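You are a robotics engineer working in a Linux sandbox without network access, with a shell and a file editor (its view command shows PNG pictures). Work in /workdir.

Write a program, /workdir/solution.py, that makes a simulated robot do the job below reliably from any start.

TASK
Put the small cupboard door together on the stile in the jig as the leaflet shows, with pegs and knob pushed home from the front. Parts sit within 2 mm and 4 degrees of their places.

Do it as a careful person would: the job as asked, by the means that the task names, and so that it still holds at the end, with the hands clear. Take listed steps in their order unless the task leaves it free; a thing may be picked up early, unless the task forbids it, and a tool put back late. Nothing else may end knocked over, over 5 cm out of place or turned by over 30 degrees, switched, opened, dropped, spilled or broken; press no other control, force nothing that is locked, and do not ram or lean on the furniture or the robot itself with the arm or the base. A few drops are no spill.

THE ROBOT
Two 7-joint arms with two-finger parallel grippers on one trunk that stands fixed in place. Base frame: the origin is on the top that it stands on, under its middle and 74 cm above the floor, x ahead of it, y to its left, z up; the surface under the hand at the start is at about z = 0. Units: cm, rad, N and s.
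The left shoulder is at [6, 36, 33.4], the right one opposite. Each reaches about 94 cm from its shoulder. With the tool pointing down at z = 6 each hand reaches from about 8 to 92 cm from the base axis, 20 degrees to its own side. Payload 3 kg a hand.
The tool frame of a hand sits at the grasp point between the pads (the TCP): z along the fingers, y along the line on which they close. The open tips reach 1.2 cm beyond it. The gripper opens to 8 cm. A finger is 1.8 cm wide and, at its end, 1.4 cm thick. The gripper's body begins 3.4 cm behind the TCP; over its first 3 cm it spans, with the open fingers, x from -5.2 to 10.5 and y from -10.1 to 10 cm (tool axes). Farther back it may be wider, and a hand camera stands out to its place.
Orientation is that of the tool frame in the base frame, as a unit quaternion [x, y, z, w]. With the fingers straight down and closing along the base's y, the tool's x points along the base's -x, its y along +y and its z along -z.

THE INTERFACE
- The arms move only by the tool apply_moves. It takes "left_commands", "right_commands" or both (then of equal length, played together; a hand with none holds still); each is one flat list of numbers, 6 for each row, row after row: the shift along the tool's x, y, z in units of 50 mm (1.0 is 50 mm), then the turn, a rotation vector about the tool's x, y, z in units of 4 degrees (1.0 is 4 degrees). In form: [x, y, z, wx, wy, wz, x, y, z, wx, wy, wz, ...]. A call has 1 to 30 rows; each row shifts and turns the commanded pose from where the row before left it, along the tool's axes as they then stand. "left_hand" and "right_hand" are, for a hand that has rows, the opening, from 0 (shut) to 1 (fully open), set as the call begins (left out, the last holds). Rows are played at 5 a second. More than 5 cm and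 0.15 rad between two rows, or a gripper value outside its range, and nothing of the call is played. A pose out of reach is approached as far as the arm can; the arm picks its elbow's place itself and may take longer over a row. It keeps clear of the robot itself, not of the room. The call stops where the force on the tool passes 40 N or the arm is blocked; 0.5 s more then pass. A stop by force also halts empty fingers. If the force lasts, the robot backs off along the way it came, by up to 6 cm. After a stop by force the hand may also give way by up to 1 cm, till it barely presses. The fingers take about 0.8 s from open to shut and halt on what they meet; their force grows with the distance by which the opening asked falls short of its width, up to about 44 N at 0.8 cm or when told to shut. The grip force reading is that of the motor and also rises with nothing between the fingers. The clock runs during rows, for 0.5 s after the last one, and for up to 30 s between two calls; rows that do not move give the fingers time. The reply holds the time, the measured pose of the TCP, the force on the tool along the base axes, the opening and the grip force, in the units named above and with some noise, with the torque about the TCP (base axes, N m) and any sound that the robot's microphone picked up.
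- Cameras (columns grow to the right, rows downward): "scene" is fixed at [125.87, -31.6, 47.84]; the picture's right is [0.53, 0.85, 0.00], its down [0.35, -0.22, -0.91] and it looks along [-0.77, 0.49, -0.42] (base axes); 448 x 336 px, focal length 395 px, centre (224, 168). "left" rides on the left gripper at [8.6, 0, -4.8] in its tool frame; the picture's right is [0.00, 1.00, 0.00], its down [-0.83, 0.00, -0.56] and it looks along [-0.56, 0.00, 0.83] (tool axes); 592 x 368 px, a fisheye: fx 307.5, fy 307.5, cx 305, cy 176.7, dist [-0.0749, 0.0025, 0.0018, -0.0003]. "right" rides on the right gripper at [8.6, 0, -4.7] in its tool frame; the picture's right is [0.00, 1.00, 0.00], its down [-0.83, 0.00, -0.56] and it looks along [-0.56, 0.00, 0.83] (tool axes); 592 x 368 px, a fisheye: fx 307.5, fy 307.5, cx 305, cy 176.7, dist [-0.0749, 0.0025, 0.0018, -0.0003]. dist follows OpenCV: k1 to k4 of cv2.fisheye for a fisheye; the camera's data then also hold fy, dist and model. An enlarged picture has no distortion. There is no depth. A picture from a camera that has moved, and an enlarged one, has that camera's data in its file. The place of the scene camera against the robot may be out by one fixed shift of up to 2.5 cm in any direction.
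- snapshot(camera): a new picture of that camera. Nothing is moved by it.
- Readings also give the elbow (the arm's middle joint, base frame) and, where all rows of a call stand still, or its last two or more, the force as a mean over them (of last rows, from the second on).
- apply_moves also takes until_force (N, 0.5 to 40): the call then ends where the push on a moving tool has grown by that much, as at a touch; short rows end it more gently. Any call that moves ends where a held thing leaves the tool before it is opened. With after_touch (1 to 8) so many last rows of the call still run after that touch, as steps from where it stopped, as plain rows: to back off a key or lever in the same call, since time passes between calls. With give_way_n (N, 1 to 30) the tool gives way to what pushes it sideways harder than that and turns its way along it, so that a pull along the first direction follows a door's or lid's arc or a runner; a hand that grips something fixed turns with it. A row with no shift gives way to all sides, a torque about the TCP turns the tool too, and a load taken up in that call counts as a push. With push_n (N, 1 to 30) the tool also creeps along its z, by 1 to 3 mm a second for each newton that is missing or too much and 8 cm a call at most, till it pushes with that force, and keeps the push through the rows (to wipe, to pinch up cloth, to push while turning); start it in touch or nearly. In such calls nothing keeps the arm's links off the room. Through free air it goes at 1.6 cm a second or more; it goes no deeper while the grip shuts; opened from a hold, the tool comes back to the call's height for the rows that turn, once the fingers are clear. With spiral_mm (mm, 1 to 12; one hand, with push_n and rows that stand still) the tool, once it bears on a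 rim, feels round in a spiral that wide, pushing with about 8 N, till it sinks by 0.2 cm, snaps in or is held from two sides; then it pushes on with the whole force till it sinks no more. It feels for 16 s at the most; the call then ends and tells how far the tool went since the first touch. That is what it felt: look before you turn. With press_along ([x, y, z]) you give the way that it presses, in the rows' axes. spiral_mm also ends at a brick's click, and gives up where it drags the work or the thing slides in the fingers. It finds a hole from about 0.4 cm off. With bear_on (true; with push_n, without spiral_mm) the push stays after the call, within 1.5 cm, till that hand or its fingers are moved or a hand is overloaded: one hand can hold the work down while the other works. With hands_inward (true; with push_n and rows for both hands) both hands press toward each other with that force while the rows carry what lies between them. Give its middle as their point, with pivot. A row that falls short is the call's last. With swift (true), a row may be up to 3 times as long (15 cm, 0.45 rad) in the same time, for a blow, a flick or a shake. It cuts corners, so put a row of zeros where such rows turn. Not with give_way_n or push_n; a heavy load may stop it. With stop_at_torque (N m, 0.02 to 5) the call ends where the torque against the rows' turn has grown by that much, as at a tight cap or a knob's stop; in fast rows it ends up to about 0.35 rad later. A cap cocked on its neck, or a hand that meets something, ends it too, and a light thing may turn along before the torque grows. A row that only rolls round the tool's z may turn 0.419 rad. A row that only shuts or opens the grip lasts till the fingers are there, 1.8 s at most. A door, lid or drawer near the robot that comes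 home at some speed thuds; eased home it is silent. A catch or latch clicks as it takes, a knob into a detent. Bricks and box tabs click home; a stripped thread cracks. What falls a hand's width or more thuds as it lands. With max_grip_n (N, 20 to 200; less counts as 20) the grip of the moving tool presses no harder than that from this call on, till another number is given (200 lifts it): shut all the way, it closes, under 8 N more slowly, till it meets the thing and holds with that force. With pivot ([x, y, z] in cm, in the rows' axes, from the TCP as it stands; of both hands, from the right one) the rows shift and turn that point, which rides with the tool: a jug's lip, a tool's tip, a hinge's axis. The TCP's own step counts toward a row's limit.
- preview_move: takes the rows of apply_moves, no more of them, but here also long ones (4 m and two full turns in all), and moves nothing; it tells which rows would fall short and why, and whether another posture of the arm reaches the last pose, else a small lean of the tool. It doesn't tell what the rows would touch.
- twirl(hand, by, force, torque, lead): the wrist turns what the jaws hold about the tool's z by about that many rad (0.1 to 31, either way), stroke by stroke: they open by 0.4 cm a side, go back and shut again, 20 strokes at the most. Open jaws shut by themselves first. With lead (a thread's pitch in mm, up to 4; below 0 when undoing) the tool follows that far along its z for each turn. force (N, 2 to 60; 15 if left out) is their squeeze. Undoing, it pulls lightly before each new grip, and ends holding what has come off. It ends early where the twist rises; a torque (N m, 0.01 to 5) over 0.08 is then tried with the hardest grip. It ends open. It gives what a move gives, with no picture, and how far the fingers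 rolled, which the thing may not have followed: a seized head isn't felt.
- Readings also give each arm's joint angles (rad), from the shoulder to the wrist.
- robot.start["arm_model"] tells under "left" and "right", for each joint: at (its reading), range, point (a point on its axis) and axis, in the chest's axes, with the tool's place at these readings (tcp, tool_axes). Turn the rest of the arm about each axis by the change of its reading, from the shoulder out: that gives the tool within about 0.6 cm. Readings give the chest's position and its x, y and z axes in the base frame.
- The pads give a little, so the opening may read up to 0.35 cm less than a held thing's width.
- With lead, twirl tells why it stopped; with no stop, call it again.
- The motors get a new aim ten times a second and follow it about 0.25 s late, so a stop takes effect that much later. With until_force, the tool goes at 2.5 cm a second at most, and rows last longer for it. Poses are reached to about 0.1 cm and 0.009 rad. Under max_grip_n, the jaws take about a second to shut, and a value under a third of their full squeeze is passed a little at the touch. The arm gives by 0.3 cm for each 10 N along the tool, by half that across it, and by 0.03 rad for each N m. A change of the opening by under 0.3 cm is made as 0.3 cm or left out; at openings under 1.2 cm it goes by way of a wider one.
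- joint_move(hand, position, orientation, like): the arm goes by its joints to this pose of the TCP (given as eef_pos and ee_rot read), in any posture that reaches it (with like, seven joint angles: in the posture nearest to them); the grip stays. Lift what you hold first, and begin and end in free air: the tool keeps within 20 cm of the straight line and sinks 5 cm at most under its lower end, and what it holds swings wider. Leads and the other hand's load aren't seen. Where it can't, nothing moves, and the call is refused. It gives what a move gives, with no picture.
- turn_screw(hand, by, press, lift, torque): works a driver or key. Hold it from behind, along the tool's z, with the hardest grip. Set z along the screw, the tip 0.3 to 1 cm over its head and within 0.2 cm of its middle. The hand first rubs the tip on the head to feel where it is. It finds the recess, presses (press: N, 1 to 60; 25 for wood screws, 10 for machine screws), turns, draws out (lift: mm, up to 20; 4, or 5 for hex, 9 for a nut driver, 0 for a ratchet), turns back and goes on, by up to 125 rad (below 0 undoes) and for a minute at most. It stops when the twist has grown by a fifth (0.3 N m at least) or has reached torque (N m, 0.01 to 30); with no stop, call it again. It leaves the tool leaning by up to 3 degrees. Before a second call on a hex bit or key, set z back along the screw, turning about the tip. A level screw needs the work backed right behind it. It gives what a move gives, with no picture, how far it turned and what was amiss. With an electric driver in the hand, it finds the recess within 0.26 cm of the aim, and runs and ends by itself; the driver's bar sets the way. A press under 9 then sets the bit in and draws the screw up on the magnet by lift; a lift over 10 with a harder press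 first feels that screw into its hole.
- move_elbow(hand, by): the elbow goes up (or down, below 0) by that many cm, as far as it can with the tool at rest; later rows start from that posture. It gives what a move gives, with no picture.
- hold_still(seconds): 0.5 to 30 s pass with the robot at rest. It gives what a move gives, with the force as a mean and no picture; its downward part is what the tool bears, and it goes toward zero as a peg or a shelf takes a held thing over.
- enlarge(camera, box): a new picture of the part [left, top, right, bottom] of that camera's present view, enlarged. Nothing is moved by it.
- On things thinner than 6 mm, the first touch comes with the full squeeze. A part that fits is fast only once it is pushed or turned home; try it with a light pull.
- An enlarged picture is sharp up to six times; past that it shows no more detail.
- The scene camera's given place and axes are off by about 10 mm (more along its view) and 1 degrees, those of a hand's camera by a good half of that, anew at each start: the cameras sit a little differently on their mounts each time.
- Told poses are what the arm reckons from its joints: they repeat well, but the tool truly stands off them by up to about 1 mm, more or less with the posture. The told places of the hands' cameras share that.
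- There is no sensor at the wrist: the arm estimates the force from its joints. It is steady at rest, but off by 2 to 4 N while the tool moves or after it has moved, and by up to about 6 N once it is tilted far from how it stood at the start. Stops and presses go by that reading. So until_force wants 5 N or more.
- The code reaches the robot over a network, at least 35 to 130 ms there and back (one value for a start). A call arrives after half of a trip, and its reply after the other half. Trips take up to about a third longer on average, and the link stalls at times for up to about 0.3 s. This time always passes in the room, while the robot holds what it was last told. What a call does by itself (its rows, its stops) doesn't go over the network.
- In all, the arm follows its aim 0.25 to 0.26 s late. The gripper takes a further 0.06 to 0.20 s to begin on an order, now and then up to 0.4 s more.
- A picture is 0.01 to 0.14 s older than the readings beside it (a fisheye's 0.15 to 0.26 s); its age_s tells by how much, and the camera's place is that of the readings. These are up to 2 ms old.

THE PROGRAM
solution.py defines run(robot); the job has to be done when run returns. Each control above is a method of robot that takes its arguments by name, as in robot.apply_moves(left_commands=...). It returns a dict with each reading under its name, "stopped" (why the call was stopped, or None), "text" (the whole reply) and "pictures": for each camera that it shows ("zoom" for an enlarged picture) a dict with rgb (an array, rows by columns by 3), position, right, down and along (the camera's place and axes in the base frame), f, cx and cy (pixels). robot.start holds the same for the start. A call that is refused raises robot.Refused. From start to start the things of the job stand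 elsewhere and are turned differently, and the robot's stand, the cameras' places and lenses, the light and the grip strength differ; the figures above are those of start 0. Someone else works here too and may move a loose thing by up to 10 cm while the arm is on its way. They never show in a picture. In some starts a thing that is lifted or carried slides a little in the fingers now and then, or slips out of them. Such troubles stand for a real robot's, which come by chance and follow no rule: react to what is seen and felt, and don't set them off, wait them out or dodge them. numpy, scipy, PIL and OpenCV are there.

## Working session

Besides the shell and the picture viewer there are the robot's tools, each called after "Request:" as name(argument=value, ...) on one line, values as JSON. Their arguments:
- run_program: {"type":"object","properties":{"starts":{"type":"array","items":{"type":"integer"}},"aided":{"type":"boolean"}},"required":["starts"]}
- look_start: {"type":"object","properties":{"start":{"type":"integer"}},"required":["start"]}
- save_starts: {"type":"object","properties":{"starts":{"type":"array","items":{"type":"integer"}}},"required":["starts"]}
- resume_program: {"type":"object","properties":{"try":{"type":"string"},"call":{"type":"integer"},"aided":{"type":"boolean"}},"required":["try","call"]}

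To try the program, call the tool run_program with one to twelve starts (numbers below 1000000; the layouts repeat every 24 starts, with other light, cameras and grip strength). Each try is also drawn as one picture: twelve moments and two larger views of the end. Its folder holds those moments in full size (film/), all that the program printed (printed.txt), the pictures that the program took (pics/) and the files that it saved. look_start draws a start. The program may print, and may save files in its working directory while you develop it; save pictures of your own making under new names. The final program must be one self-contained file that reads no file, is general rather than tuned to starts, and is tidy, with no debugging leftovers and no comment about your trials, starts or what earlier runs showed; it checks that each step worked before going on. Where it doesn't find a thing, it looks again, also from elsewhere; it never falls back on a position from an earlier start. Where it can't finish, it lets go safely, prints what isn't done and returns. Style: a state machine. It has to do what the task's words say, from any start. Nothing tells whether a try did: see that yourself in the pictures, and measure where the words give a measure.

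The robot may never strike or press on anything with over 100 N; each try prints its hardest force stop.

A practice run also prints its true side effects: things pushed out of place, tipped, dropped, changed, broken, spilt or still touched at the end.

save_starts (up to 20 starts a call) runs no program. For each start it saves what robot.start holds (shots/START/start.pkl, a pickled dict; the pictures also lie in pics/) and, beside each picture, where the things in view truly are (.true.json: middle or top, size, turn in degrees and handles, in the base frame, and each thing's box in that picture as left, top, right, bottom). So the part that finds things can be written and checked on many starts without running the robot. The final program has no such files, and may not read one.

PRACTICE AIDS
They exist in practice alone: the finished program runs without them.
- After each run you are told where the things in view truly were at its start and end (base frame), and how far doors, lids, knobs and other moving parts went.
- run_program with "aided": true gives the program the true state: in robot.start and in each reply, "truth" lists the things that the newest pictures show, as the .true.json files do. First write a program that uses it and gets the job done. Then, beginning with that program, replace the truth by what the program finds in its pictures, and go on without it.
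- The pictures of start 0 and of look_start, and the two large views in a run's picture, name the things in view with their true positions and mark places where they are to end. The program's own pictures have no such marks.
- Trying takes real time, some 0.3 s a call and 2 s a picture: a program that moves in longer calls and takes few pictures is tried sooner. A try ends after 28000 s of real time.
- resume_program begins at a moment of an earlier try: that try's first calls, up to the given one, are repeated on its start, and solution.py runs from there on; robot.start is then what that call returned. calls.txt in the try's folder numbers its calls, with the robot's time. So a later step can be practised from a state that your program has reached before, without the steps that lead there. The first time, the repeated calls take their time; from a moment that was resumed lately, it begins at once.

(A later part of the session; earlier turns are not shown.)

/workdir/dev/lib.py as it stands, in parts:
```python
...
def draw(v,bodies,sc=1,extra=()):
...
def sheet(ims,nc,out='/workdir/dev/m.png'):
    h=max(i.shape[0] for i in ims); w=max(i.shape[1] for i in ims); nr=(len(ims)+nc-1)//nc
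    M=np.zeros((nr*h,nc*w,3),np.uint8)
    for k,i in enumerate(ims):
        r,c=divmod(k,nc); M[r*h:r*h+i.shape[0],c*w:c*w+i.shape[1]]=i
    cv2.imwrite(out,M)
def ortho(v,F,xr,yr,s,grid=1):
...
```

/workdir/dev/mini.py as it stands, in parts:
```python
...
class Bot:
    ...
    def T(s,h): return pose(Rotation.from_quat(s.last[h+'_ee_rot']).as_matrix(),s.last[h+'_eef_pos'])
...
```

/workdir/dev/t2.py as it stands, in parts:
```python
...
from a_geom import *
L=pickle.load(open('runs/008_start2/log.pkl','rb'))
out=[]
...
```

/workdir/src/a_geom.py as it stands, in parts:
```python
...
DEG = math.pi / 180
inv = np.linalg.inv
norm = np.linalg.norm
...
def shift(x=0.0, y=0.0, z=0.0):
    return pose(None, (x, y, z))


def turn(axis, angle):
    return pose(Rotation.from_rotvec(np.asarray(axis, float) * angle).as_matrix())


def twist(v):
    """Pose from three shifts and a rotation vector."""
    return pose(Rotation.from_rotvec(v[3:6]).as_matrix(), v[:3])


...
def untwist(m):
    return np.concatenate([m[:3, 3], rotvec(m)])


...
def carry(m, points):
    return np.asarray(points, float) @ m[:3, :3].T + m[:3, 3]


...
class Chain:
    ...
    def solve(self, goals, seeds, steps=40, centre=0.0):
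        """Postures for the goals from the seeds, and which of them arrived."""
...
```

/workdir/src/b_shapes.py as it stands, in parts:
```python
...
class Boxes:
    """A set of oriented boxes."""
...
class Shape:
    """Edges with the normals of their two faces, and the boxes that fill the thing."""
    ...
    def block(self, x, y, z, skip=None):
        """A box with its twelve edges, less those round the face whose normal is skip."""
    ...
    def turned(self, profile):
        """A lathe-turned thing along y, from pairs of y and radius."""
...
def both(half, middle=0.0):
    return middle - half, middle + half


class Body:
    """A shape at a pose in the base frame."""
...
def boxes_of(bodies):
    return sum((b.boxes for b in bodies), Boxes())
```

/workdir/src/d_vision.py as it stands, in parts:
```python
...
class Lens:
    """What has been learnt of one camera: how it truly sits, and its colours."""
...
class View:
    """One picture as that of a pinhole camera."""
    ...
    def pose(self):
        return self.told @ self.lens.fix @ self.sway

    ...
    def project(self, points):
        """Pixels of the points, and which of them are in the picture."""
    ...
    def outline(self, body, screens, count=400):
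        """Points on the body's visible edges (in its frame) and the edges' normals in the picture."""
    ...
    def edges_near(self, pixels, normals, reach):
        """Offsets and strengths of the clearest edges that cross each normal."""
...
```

View /workdir/dev/m.png

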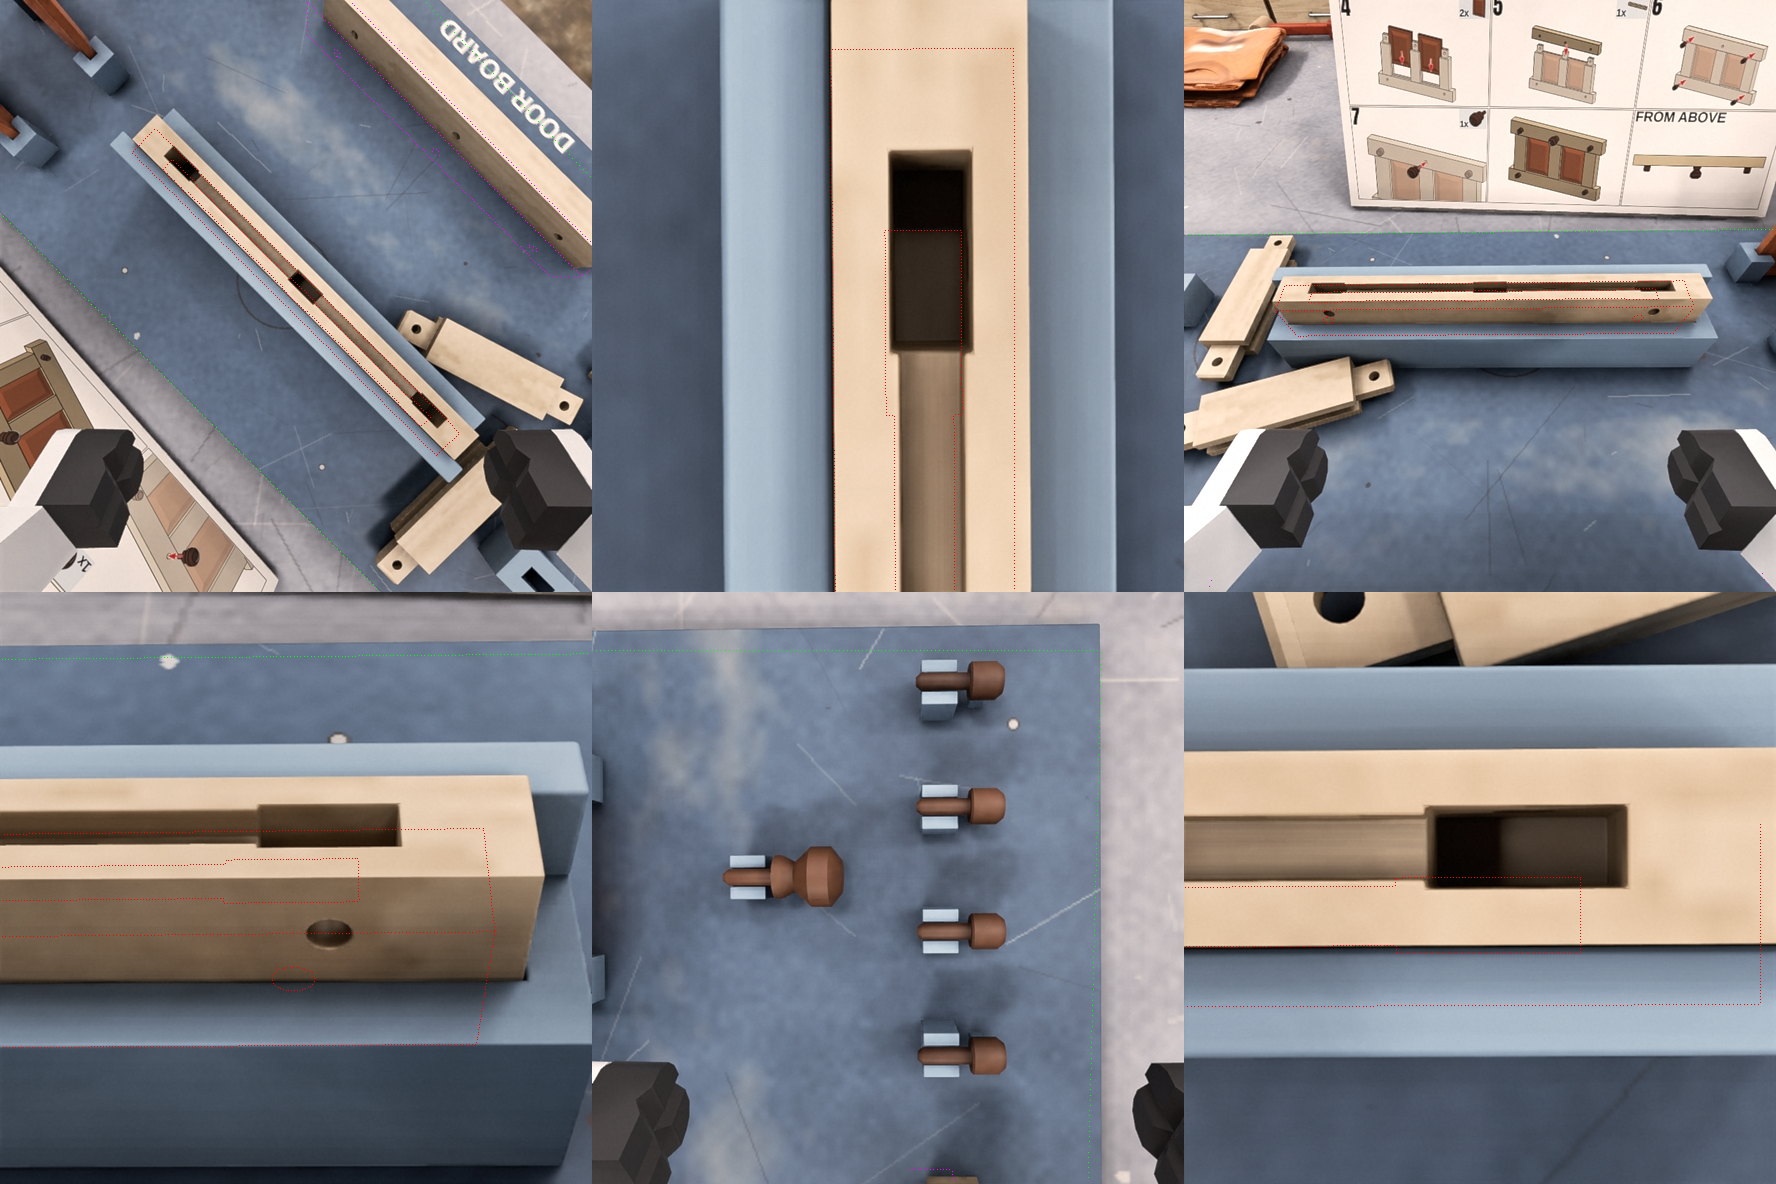

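```bash
cd /workdir; cat > dev/t4.py <<'E'
exec(open('/workdir/dev/lib.py').read())
L=pickle.load(open('runs/007_start2/log.pkl','rb'))
lens=Lens([.6,.6,.6,.012,.012,.012])
V=[View(l['pic'],lens) for l in L[:14]]
B=shift(54.1,21.6,0)@turn(Z,135*DEG)
def pts(p):
    L_,J,ml,mw=p[9:13]
    P={}
    for su in(-1,1):
        for sv in(-1,1):
            P['c',su,sv]=(su*13,sv*1,1.6)
            for j in(-1,0,1): P['m',j,su,sv]=(j*J+su*ml,sv*mw,1.6)
    P['h']=(J,-1,L_)
    return P
obs=[(0,('c',1,-1),157,113),(0,('c',1,1),132,138),(0,('c',-1,-1),479,434),(0,('c',-1,1),454,460),
(0,('m',1,1,-1),174,145),(0,('m',1,1,1),164,155),(0,('m',-1,-1,-1),447,417),(0,('m',-1,-1,1),437,428),
(1,('m',0,1,-1),304,190),(1,('m',0,1,1),264,231),(1,('m',0,-1,-1),405,290),(1,('m',0,-1,1),365,331),
(2,('m',1,1,1),296,150),(2,('m',1,1,-1),381,149),(2,('m',1,-1,1),297,352),(2,('m',1,-1,-1),382,352),
(3,('m',-1,1,-1),241,213),(3,('m',-1,-1,-1),444,212),(3,('m',-1,-1,1),444,296),(3,('m',-1,1,1),241,296),
(5,('m',0,-1,1),270,241),(5,('m',0,1,1),404,240),(5,('m',0,-1,-1),270,285),(5,('m',0,1,-1),404,283),
(6,('m',1,-1,1),258,213),(6,('m',1,1,1),400,212),(6,('m',1,1,-1),401,254),(6,('m',1,-1,-1),259,256),(6,('c',1,1),527,183),(6,('c',1,-1),544,284),(6,'h',329,341),
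(4,('c',-1,1),1283-1184,869-592),(4,('c',-1,-1),1273-1184,894-592),(4,('c',1,1),1705-1184,867-592),(4,('c',1,-1),1713-1184,891-592)]
def res(p):
    lens.fix=twist(p[:6]); H=B@HINGE_AT@shift(p[6],p[7],p[13])@turn(Z,p[8]); P=pts(p)
    return np.concatenate([V[k].project(carry(H,[P[n]]))[0][0]-[x,y] for k,n,x,y in obs]+[p[:3]/1,p[3:6]/.02,[p[13]/0.05]])
p=np.r_[np.zeros(9),0.4,10,1.02,0.42,0]
r=least_squares(res,p,loss='soft_l1'); print(r.x); print(res(r.x)[:-7].reshape(-1,2).T.round(1))
E
python3 dev/t4.py
```

```text
[-0.151  0.273  1.363 -0.009 -0.019  0.008 -0.055  0.048 -0.002  0.374 10.01   1.032  0.427  0.046]
[[-0.3  0.3 -0.1 -0.1 -0.2 -0.6  0.4 -0.3  0.  -2.   0.9 -1.2  0.5 -0.9  0.7 -0.7  0.5 -0.8 -0.4  1.  -0.1 -0.  -1.3  2.1  0.5 -1.   0.7 -2.2  1.6
   0.7  0.6  0.8 -0.6 -3.8  0.9]
 [ 0.9  0.9  1.2 -0.2  0.1  0.8  0.9  0.4 -0.8  0.4  0.8  1.9  0.1  0.4  0.1 -0.4 -0.4 -0.7 -1.2 -0.1 -1.  -1.1 -2.  -1.   0.6  0.4  1.6  0.7  0.7
   1.1 -0.  -1.2 -1.2 -2.7 -1.1]]
```

```bash
cd /workdir; cat > dev/t3.py <<'E'
exec(open('/workdir/dev/lib.py').read())
L=pickle.load(open('runs/007_start2/log.pkl','rb'))
lens=Lens([.6,.6,1.2,.012,.012,.012]); lens.fix=twist(np.array([-0.151,0.273,1.363,-0.009,-0.019,0.008]))
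V=[View(l['pic'],lens) for l in L[:14]]
B=shift(54.1,21.6,0)@turn(Z,135*DEG)
board=Body('board',BOARD,B); hinge=Body('h',HINGE_STILE,B@HINGE_AT); ks=Body('k',KNOB_STILE,B@shift(0,-11,3)@turn(X,math.pi))
S={board:[.1,.1,.001,1e-4,1e-4,.005],hinge:[.1,.1,.001,1e-4,1e-4,.005],ks:[.1,.1,.001,1e-4,1e-4,.005]}
r=fit(V,S,reach=(.2,.15,.1,.06,.06),lenses=[lens],sway=[.02,.02,.02,.0005,.0005,.0005])
if __name__=='__main__' and len(sys.argv)==1:
  print(r.values(),untwist(lens.fix))
  for b in S: print(untwist(inv(B)@b.pose))
  for v in V: print(untwist(v.sway)*[1,1,1,100,100,100])
  H=hinge.pose@inv(HINGE_AT)
  def XZ(y): return H@pose(np.array([[1,0,0],[0,0,-1],[0,1,0]]).T@np.diag([1,1,1]),[0,y,0])
  sheet([ortho(V[9],H@shift(0,0,3.2),(22.5,27.5),(-7.2,-2.2),118,.5),ortho(V[7],H@shift(0,0,3.2),(20.5,25.5),(-13.6,-8.6),118,.5),ortho(V[8],H@shift(0,0,3.2),(20.5,25.5),(-13.6,-8.6),118,.5),
   ortho(V[13],H@shift(0,0,11.5),(19,31),(2,14),49,1),ortho(V[13],H@shift(0,0,4.2),(19,31),(2,14),49,1),ortho(V[2],H@shift(0,0,7.6),(8,13),(2.5,7.5),118,.5)],3)
E
python3 dev/t3.py
```

```text
dict_values([(np.float64(0.8765501691093573), 1774), (np.float64(0.9065292096219931), 2910), (np.float64(0.9693877551020408), 392)]) [-0.276  0.323  1.452 -0.007 -0.013  0.006]
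[-0.097  0.033 -0.     0.     0.     0.   ]
[-0.056  5.066  6.     0.     0.     0.001]
[ -0.042 -10.974   3.      3.142   0.002   0.   ]
[-0.017  0.012 -0.026  0.004  0.004  0.009]
[-0.008  0.008  0.018 -0.011 -0.011  0.015]
[-0.006  0.001  0.016 -0.001 -0.006  0.013]
[ 0.016 -0.03   0.019  0.028  0.016 -0.004]
[-0.001 -0.002 -0.005  0.018  0.001 -0.014]
[ 0.002  0.008 -0.001 -0.001  0.003 -0.009]
[ 0.015  0.002  0.003 -0.016  0.019 -0.001]
[ 0.034 -0.01  -0.     0.017  0.037  0.016]
[0. 0. 0. 0. 0. 0.]
[0. 0. 0. 0. 0. 0.]
[-0.001  0.001 -0.014 -0.014 -0.002 -0.025]
[0. 0. 0. 0. 0. 0.]
[ 0.006  0.001 -0.001 -0.004  0.012 -0.014]
[-0.04   0.009 -0.009 -0.021 -0.076  0.015]
```

View /workdir/dev/m.png

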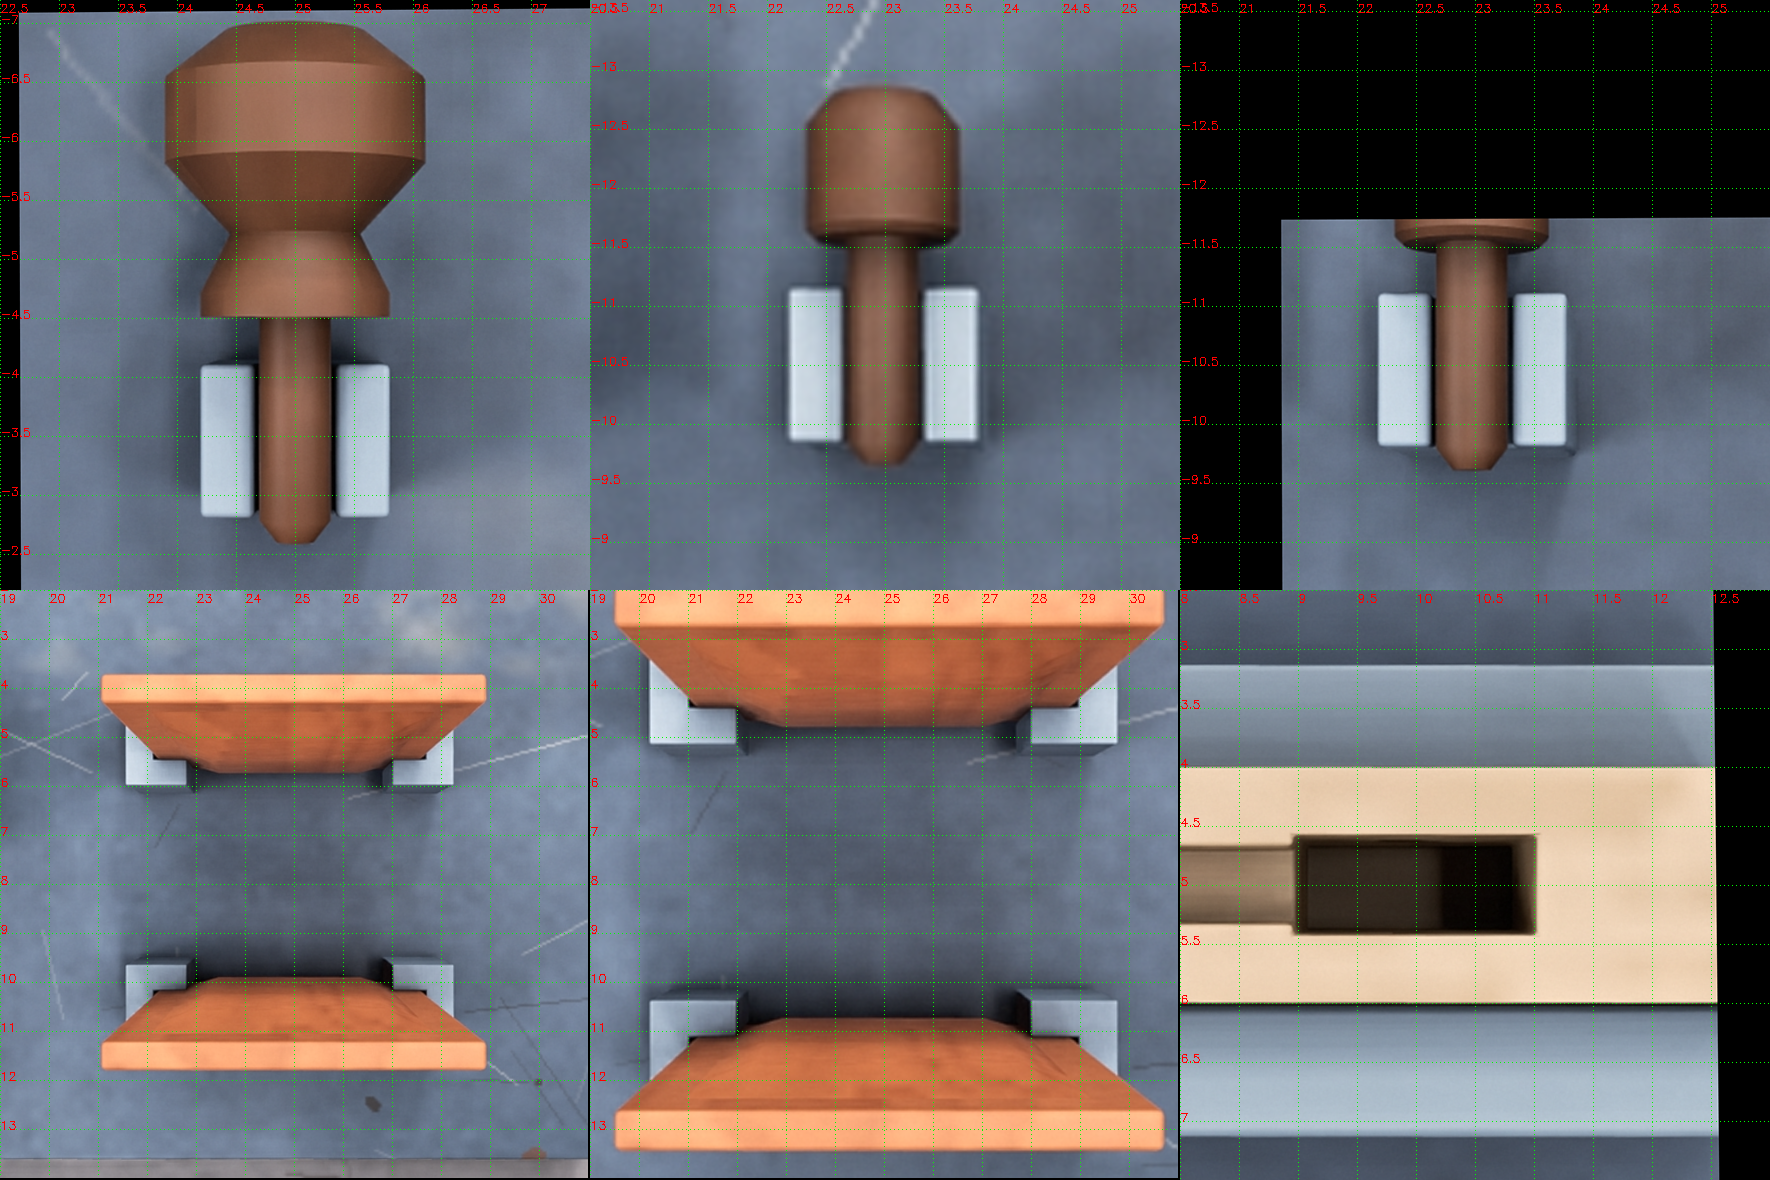

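```bash
cd /workdir; cat > dev/pfit.py <<'E'
def pfit(views,make,P,around,reach=(.3,.2,.1,.06),fixed=(),prior=0.3):
    """make(P)-> list of Body ; optimise dict P"""
    keys=[k for k in P if k not in fixed]; P0=dict(P)
    for span in reach:
        bodies=make(P); scr=boxes_of(bodies+list(around))
        alts=[make({**P,k:P[k]+1e-3}) for k in keys]
        J=[];A=[];St=[];W=[]
        for v in views:
            for bi,b in enumerate(bodies):
                pts,n=v.outline(b,scr,600)
                if len(pts)<4: continue
                E=b.shape.edges; d=E[:,1]-E[:,0]; s=np.clip(((pts[:,None]-E[None,:,0])*d).sum(2)/(d*d).sum(1),0,1)
                dist=norm(pts[:,None]-E[None,:,0]-s[...,None]*d,axis=2); w=dist.argmin(1); s=s[np.arange(len(w)),w][:,None]
                px,_=v.project(carry(b.pose,pts)); dep=np.median(norm(carry(b.pose,pts)-v.eye,axis=1))
                width=max(3,span*v.f/dep); off,st=v.edges_near(px,n,width)
                Jk=[]
                for a in alts:
                    E2=a[bi].shape.edges; p2,_=v.project(carry(a[bi].pose,E2[w,0]*(1-s)+E2[w,1]*s)); Jk.append(((p2-px)*n).sum(1)/1e-3)
                J.append(np.array(Jk).T);A.append(off);St.append(st);W.append(np.full(len(pts),width))
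        J,A,St,W=map(np.concatenate,(J,A,St,W)); x=np.zeros(len(keys))
        for share in(.6,.4,.3,.2,.2):
            m=A-(J@x)[:,None]; sc=np.maximum(.9,share*W)[:,None]
            bel=np.clip(St/.12,0,1)*(St>FAINT)/(1+(m/sc)**2)**2; k=bel.argmax(1); mm=m[np.arange(len(k)),k]; w=bel.max(1)/np.maximum(1,.5*sc[:,0])**2
            H=J.T@(w[:,None]*J)+np.eye(len(keys))/prior**2
            x+=np.linalg.solve(H,J.T@(w*mm)-(x+np.array([P[k]-P0[k] for k in keys]))/prior**2)
        P={**P,**{k:P[k]+d for k,d in zip(keys,x)}}
    sd=np.sqrt(np.diag(inv(H)))
    print(' '.join(f'{k}={P[k]:.3f}({s:.3f})' for k,s in zip(keys,sd)),'inl',np.mean(np.abs(mm)<1.3).round(2))
    return P
E
cat > dev/t5.py <<'E'
import sys; sys.argv.append('x')
exec(open('/workdir/dev/t3.py').read()); exec(open('/workdir/dev/pfit.py').read())
H=hinge.pose@inv(HINGE_AT)
L8=pickle.load(open('runs/008_start2/log.pkl','rb'))
def fixtures(P):
    s=Shape()
    s.block(both(P['jx']),(P['jy0'],P['jy1']),(DECK,P['jz']),skip=-Z)
    s.block(both(P['fx']),(P['fy0'],P['fy1']),(P['jz'],P['fz']),skip=-Z)
    for y in (4,11.5):
        for sg in(-1,1): s.block((25+sg*P['b0'],25+sg*P['b1']),both(P['by'],y),(DECK,P['bz']),skip=-Z)
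    for x,y in [(18.5,-11.5),(23,-11.5),(27.5,-11.5),(32,-11.5),(25,-4.5)]:
        for sg in(-1,1): s.block((x+sg*P['c0'],x+sg*P['c1']),(y+P['cy0'],y+P['cy1']),(DECK,P['cz']),skip=-Z)
    out=[Body('f',s,H)]
    for k,(x,y) in enumerate([(18.5,-11.5),(23,-11.5),(27.5,-11.5),(32,-11.5)]):
        s=Shape(); s.turned([(-P['ph'],P['pr0']),(-P['ph1'],P['pr']),(0,P['pr']),(0,P['sr']),(P['sl1'],P['sr']),(P['sl'],P['sr1'])]); out.append(Body('p',s,H@shift(x+P['px'],y+P['py'],P['pz'])))
    s=Shape(); s.turned([(-P['k0'],P['kr0']),(-P['k1'],P['kr']),(-P['k2'],P['kr']),(-P['k3'],P['kr3']),(-P['k4'],P['kr4']),(0,P['kr4']),(0,P['sr']),(P['sl1'],P['sr']),(P['sl'],P['sr1'])]); out.append(Body('p',s,H@shift(25+P['kx'],-4.5+P['ky'],P['kz'])))
    for y in (4,11.5):
        s=Shape(); s.block(both(P['nw']),both(P['nt']),(0,P['nh'])); s.boxes+=Boxes.span(both(2.5),both(.65),(1.3,8.8)); out.append(Body('n',s,H@shift(25+P['nx'],y+P['ny'],DECK)))
    return out
P=dict(jx=13.8,jy0=2.7,jy1=7.1,jz=4.8,fx=13.8,fy0=6.05,fy1=7.1,fz=7.2,b0=3,b1=4.8,by=1.15,bz=4.0,c0=.35,c1=.8,cy0=.4,cy1=1.7,cz=3.2,
 ph=1.2,pr0=.45,ph1=.95,pr=.65,sr=.3,sl1=1.65,sl=1.9,sr1=.17,px=0,py=0,pz=3.2,k0=2.4,kr0=.6,k1=2.05,kr=1.1,k2=1.3,k3=.7,kr3=.55,k4=.2,kr4=.8,kx=0,ky=0,kz=3.2,nw=3.93,nt=.275,nh=10.1,nx=0,ny=0)
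P=pfit(V,fixtures,P,[hinge,board],reach=(.4,.3,.2,.1,.06,.05))
bs=fixtures(P)
sheet([draw(V[k],bs+[hinge]) for k in (4,6,11,12,10,13)],3)
E
python3 dev/t5.py
```

```text
jx=13.985(0.003) jy0=2.803(0.001) jy1=7.197(0.018) jz=5.198(0.002) fx=13.968(0.004) fy0=6.028(0.007) fy1=7.189(0.001) fz=7.167(0.002) b0=3.033(0.005) b1=4.836(0.003) by=1.099(0.003) bz=3.875(0.006) c0=0.333(0.002) c1=0.800(0.001) cy0=0.387(0.002) cy1=1.681(0.003) cz=3.187(0.004) ph=1.136(0.003) pr0=0.440(0.002) ph1=0.844(0.009) pr=0.649(0.001) sr=0.309(0.001) sl1=1.767(0.005) sl=1.967(0.007) sr1=0.152(0.006) px=-0.019(0.001) py=-0.085(0.001) pz=3.217(0.003) k0=2.338(0.005) kr0=0.601(0.005) k1=1.941(0.005) kr=1.093(0.001) k2=1.236(0.005) k3=0.638(0.006) kr3=0.553(0.003) k4=-0.067(0.005) kr4=0.797(0.003) kx=-0.002(0.001) ky=-0.078(0.005) kz=3.216(0.002) nw=3.914(0.002) nt=0.292(0.001) nh=10.105(0.002) nx=0.003(0.002) ny=0.009(0.001) inl 0.85
```

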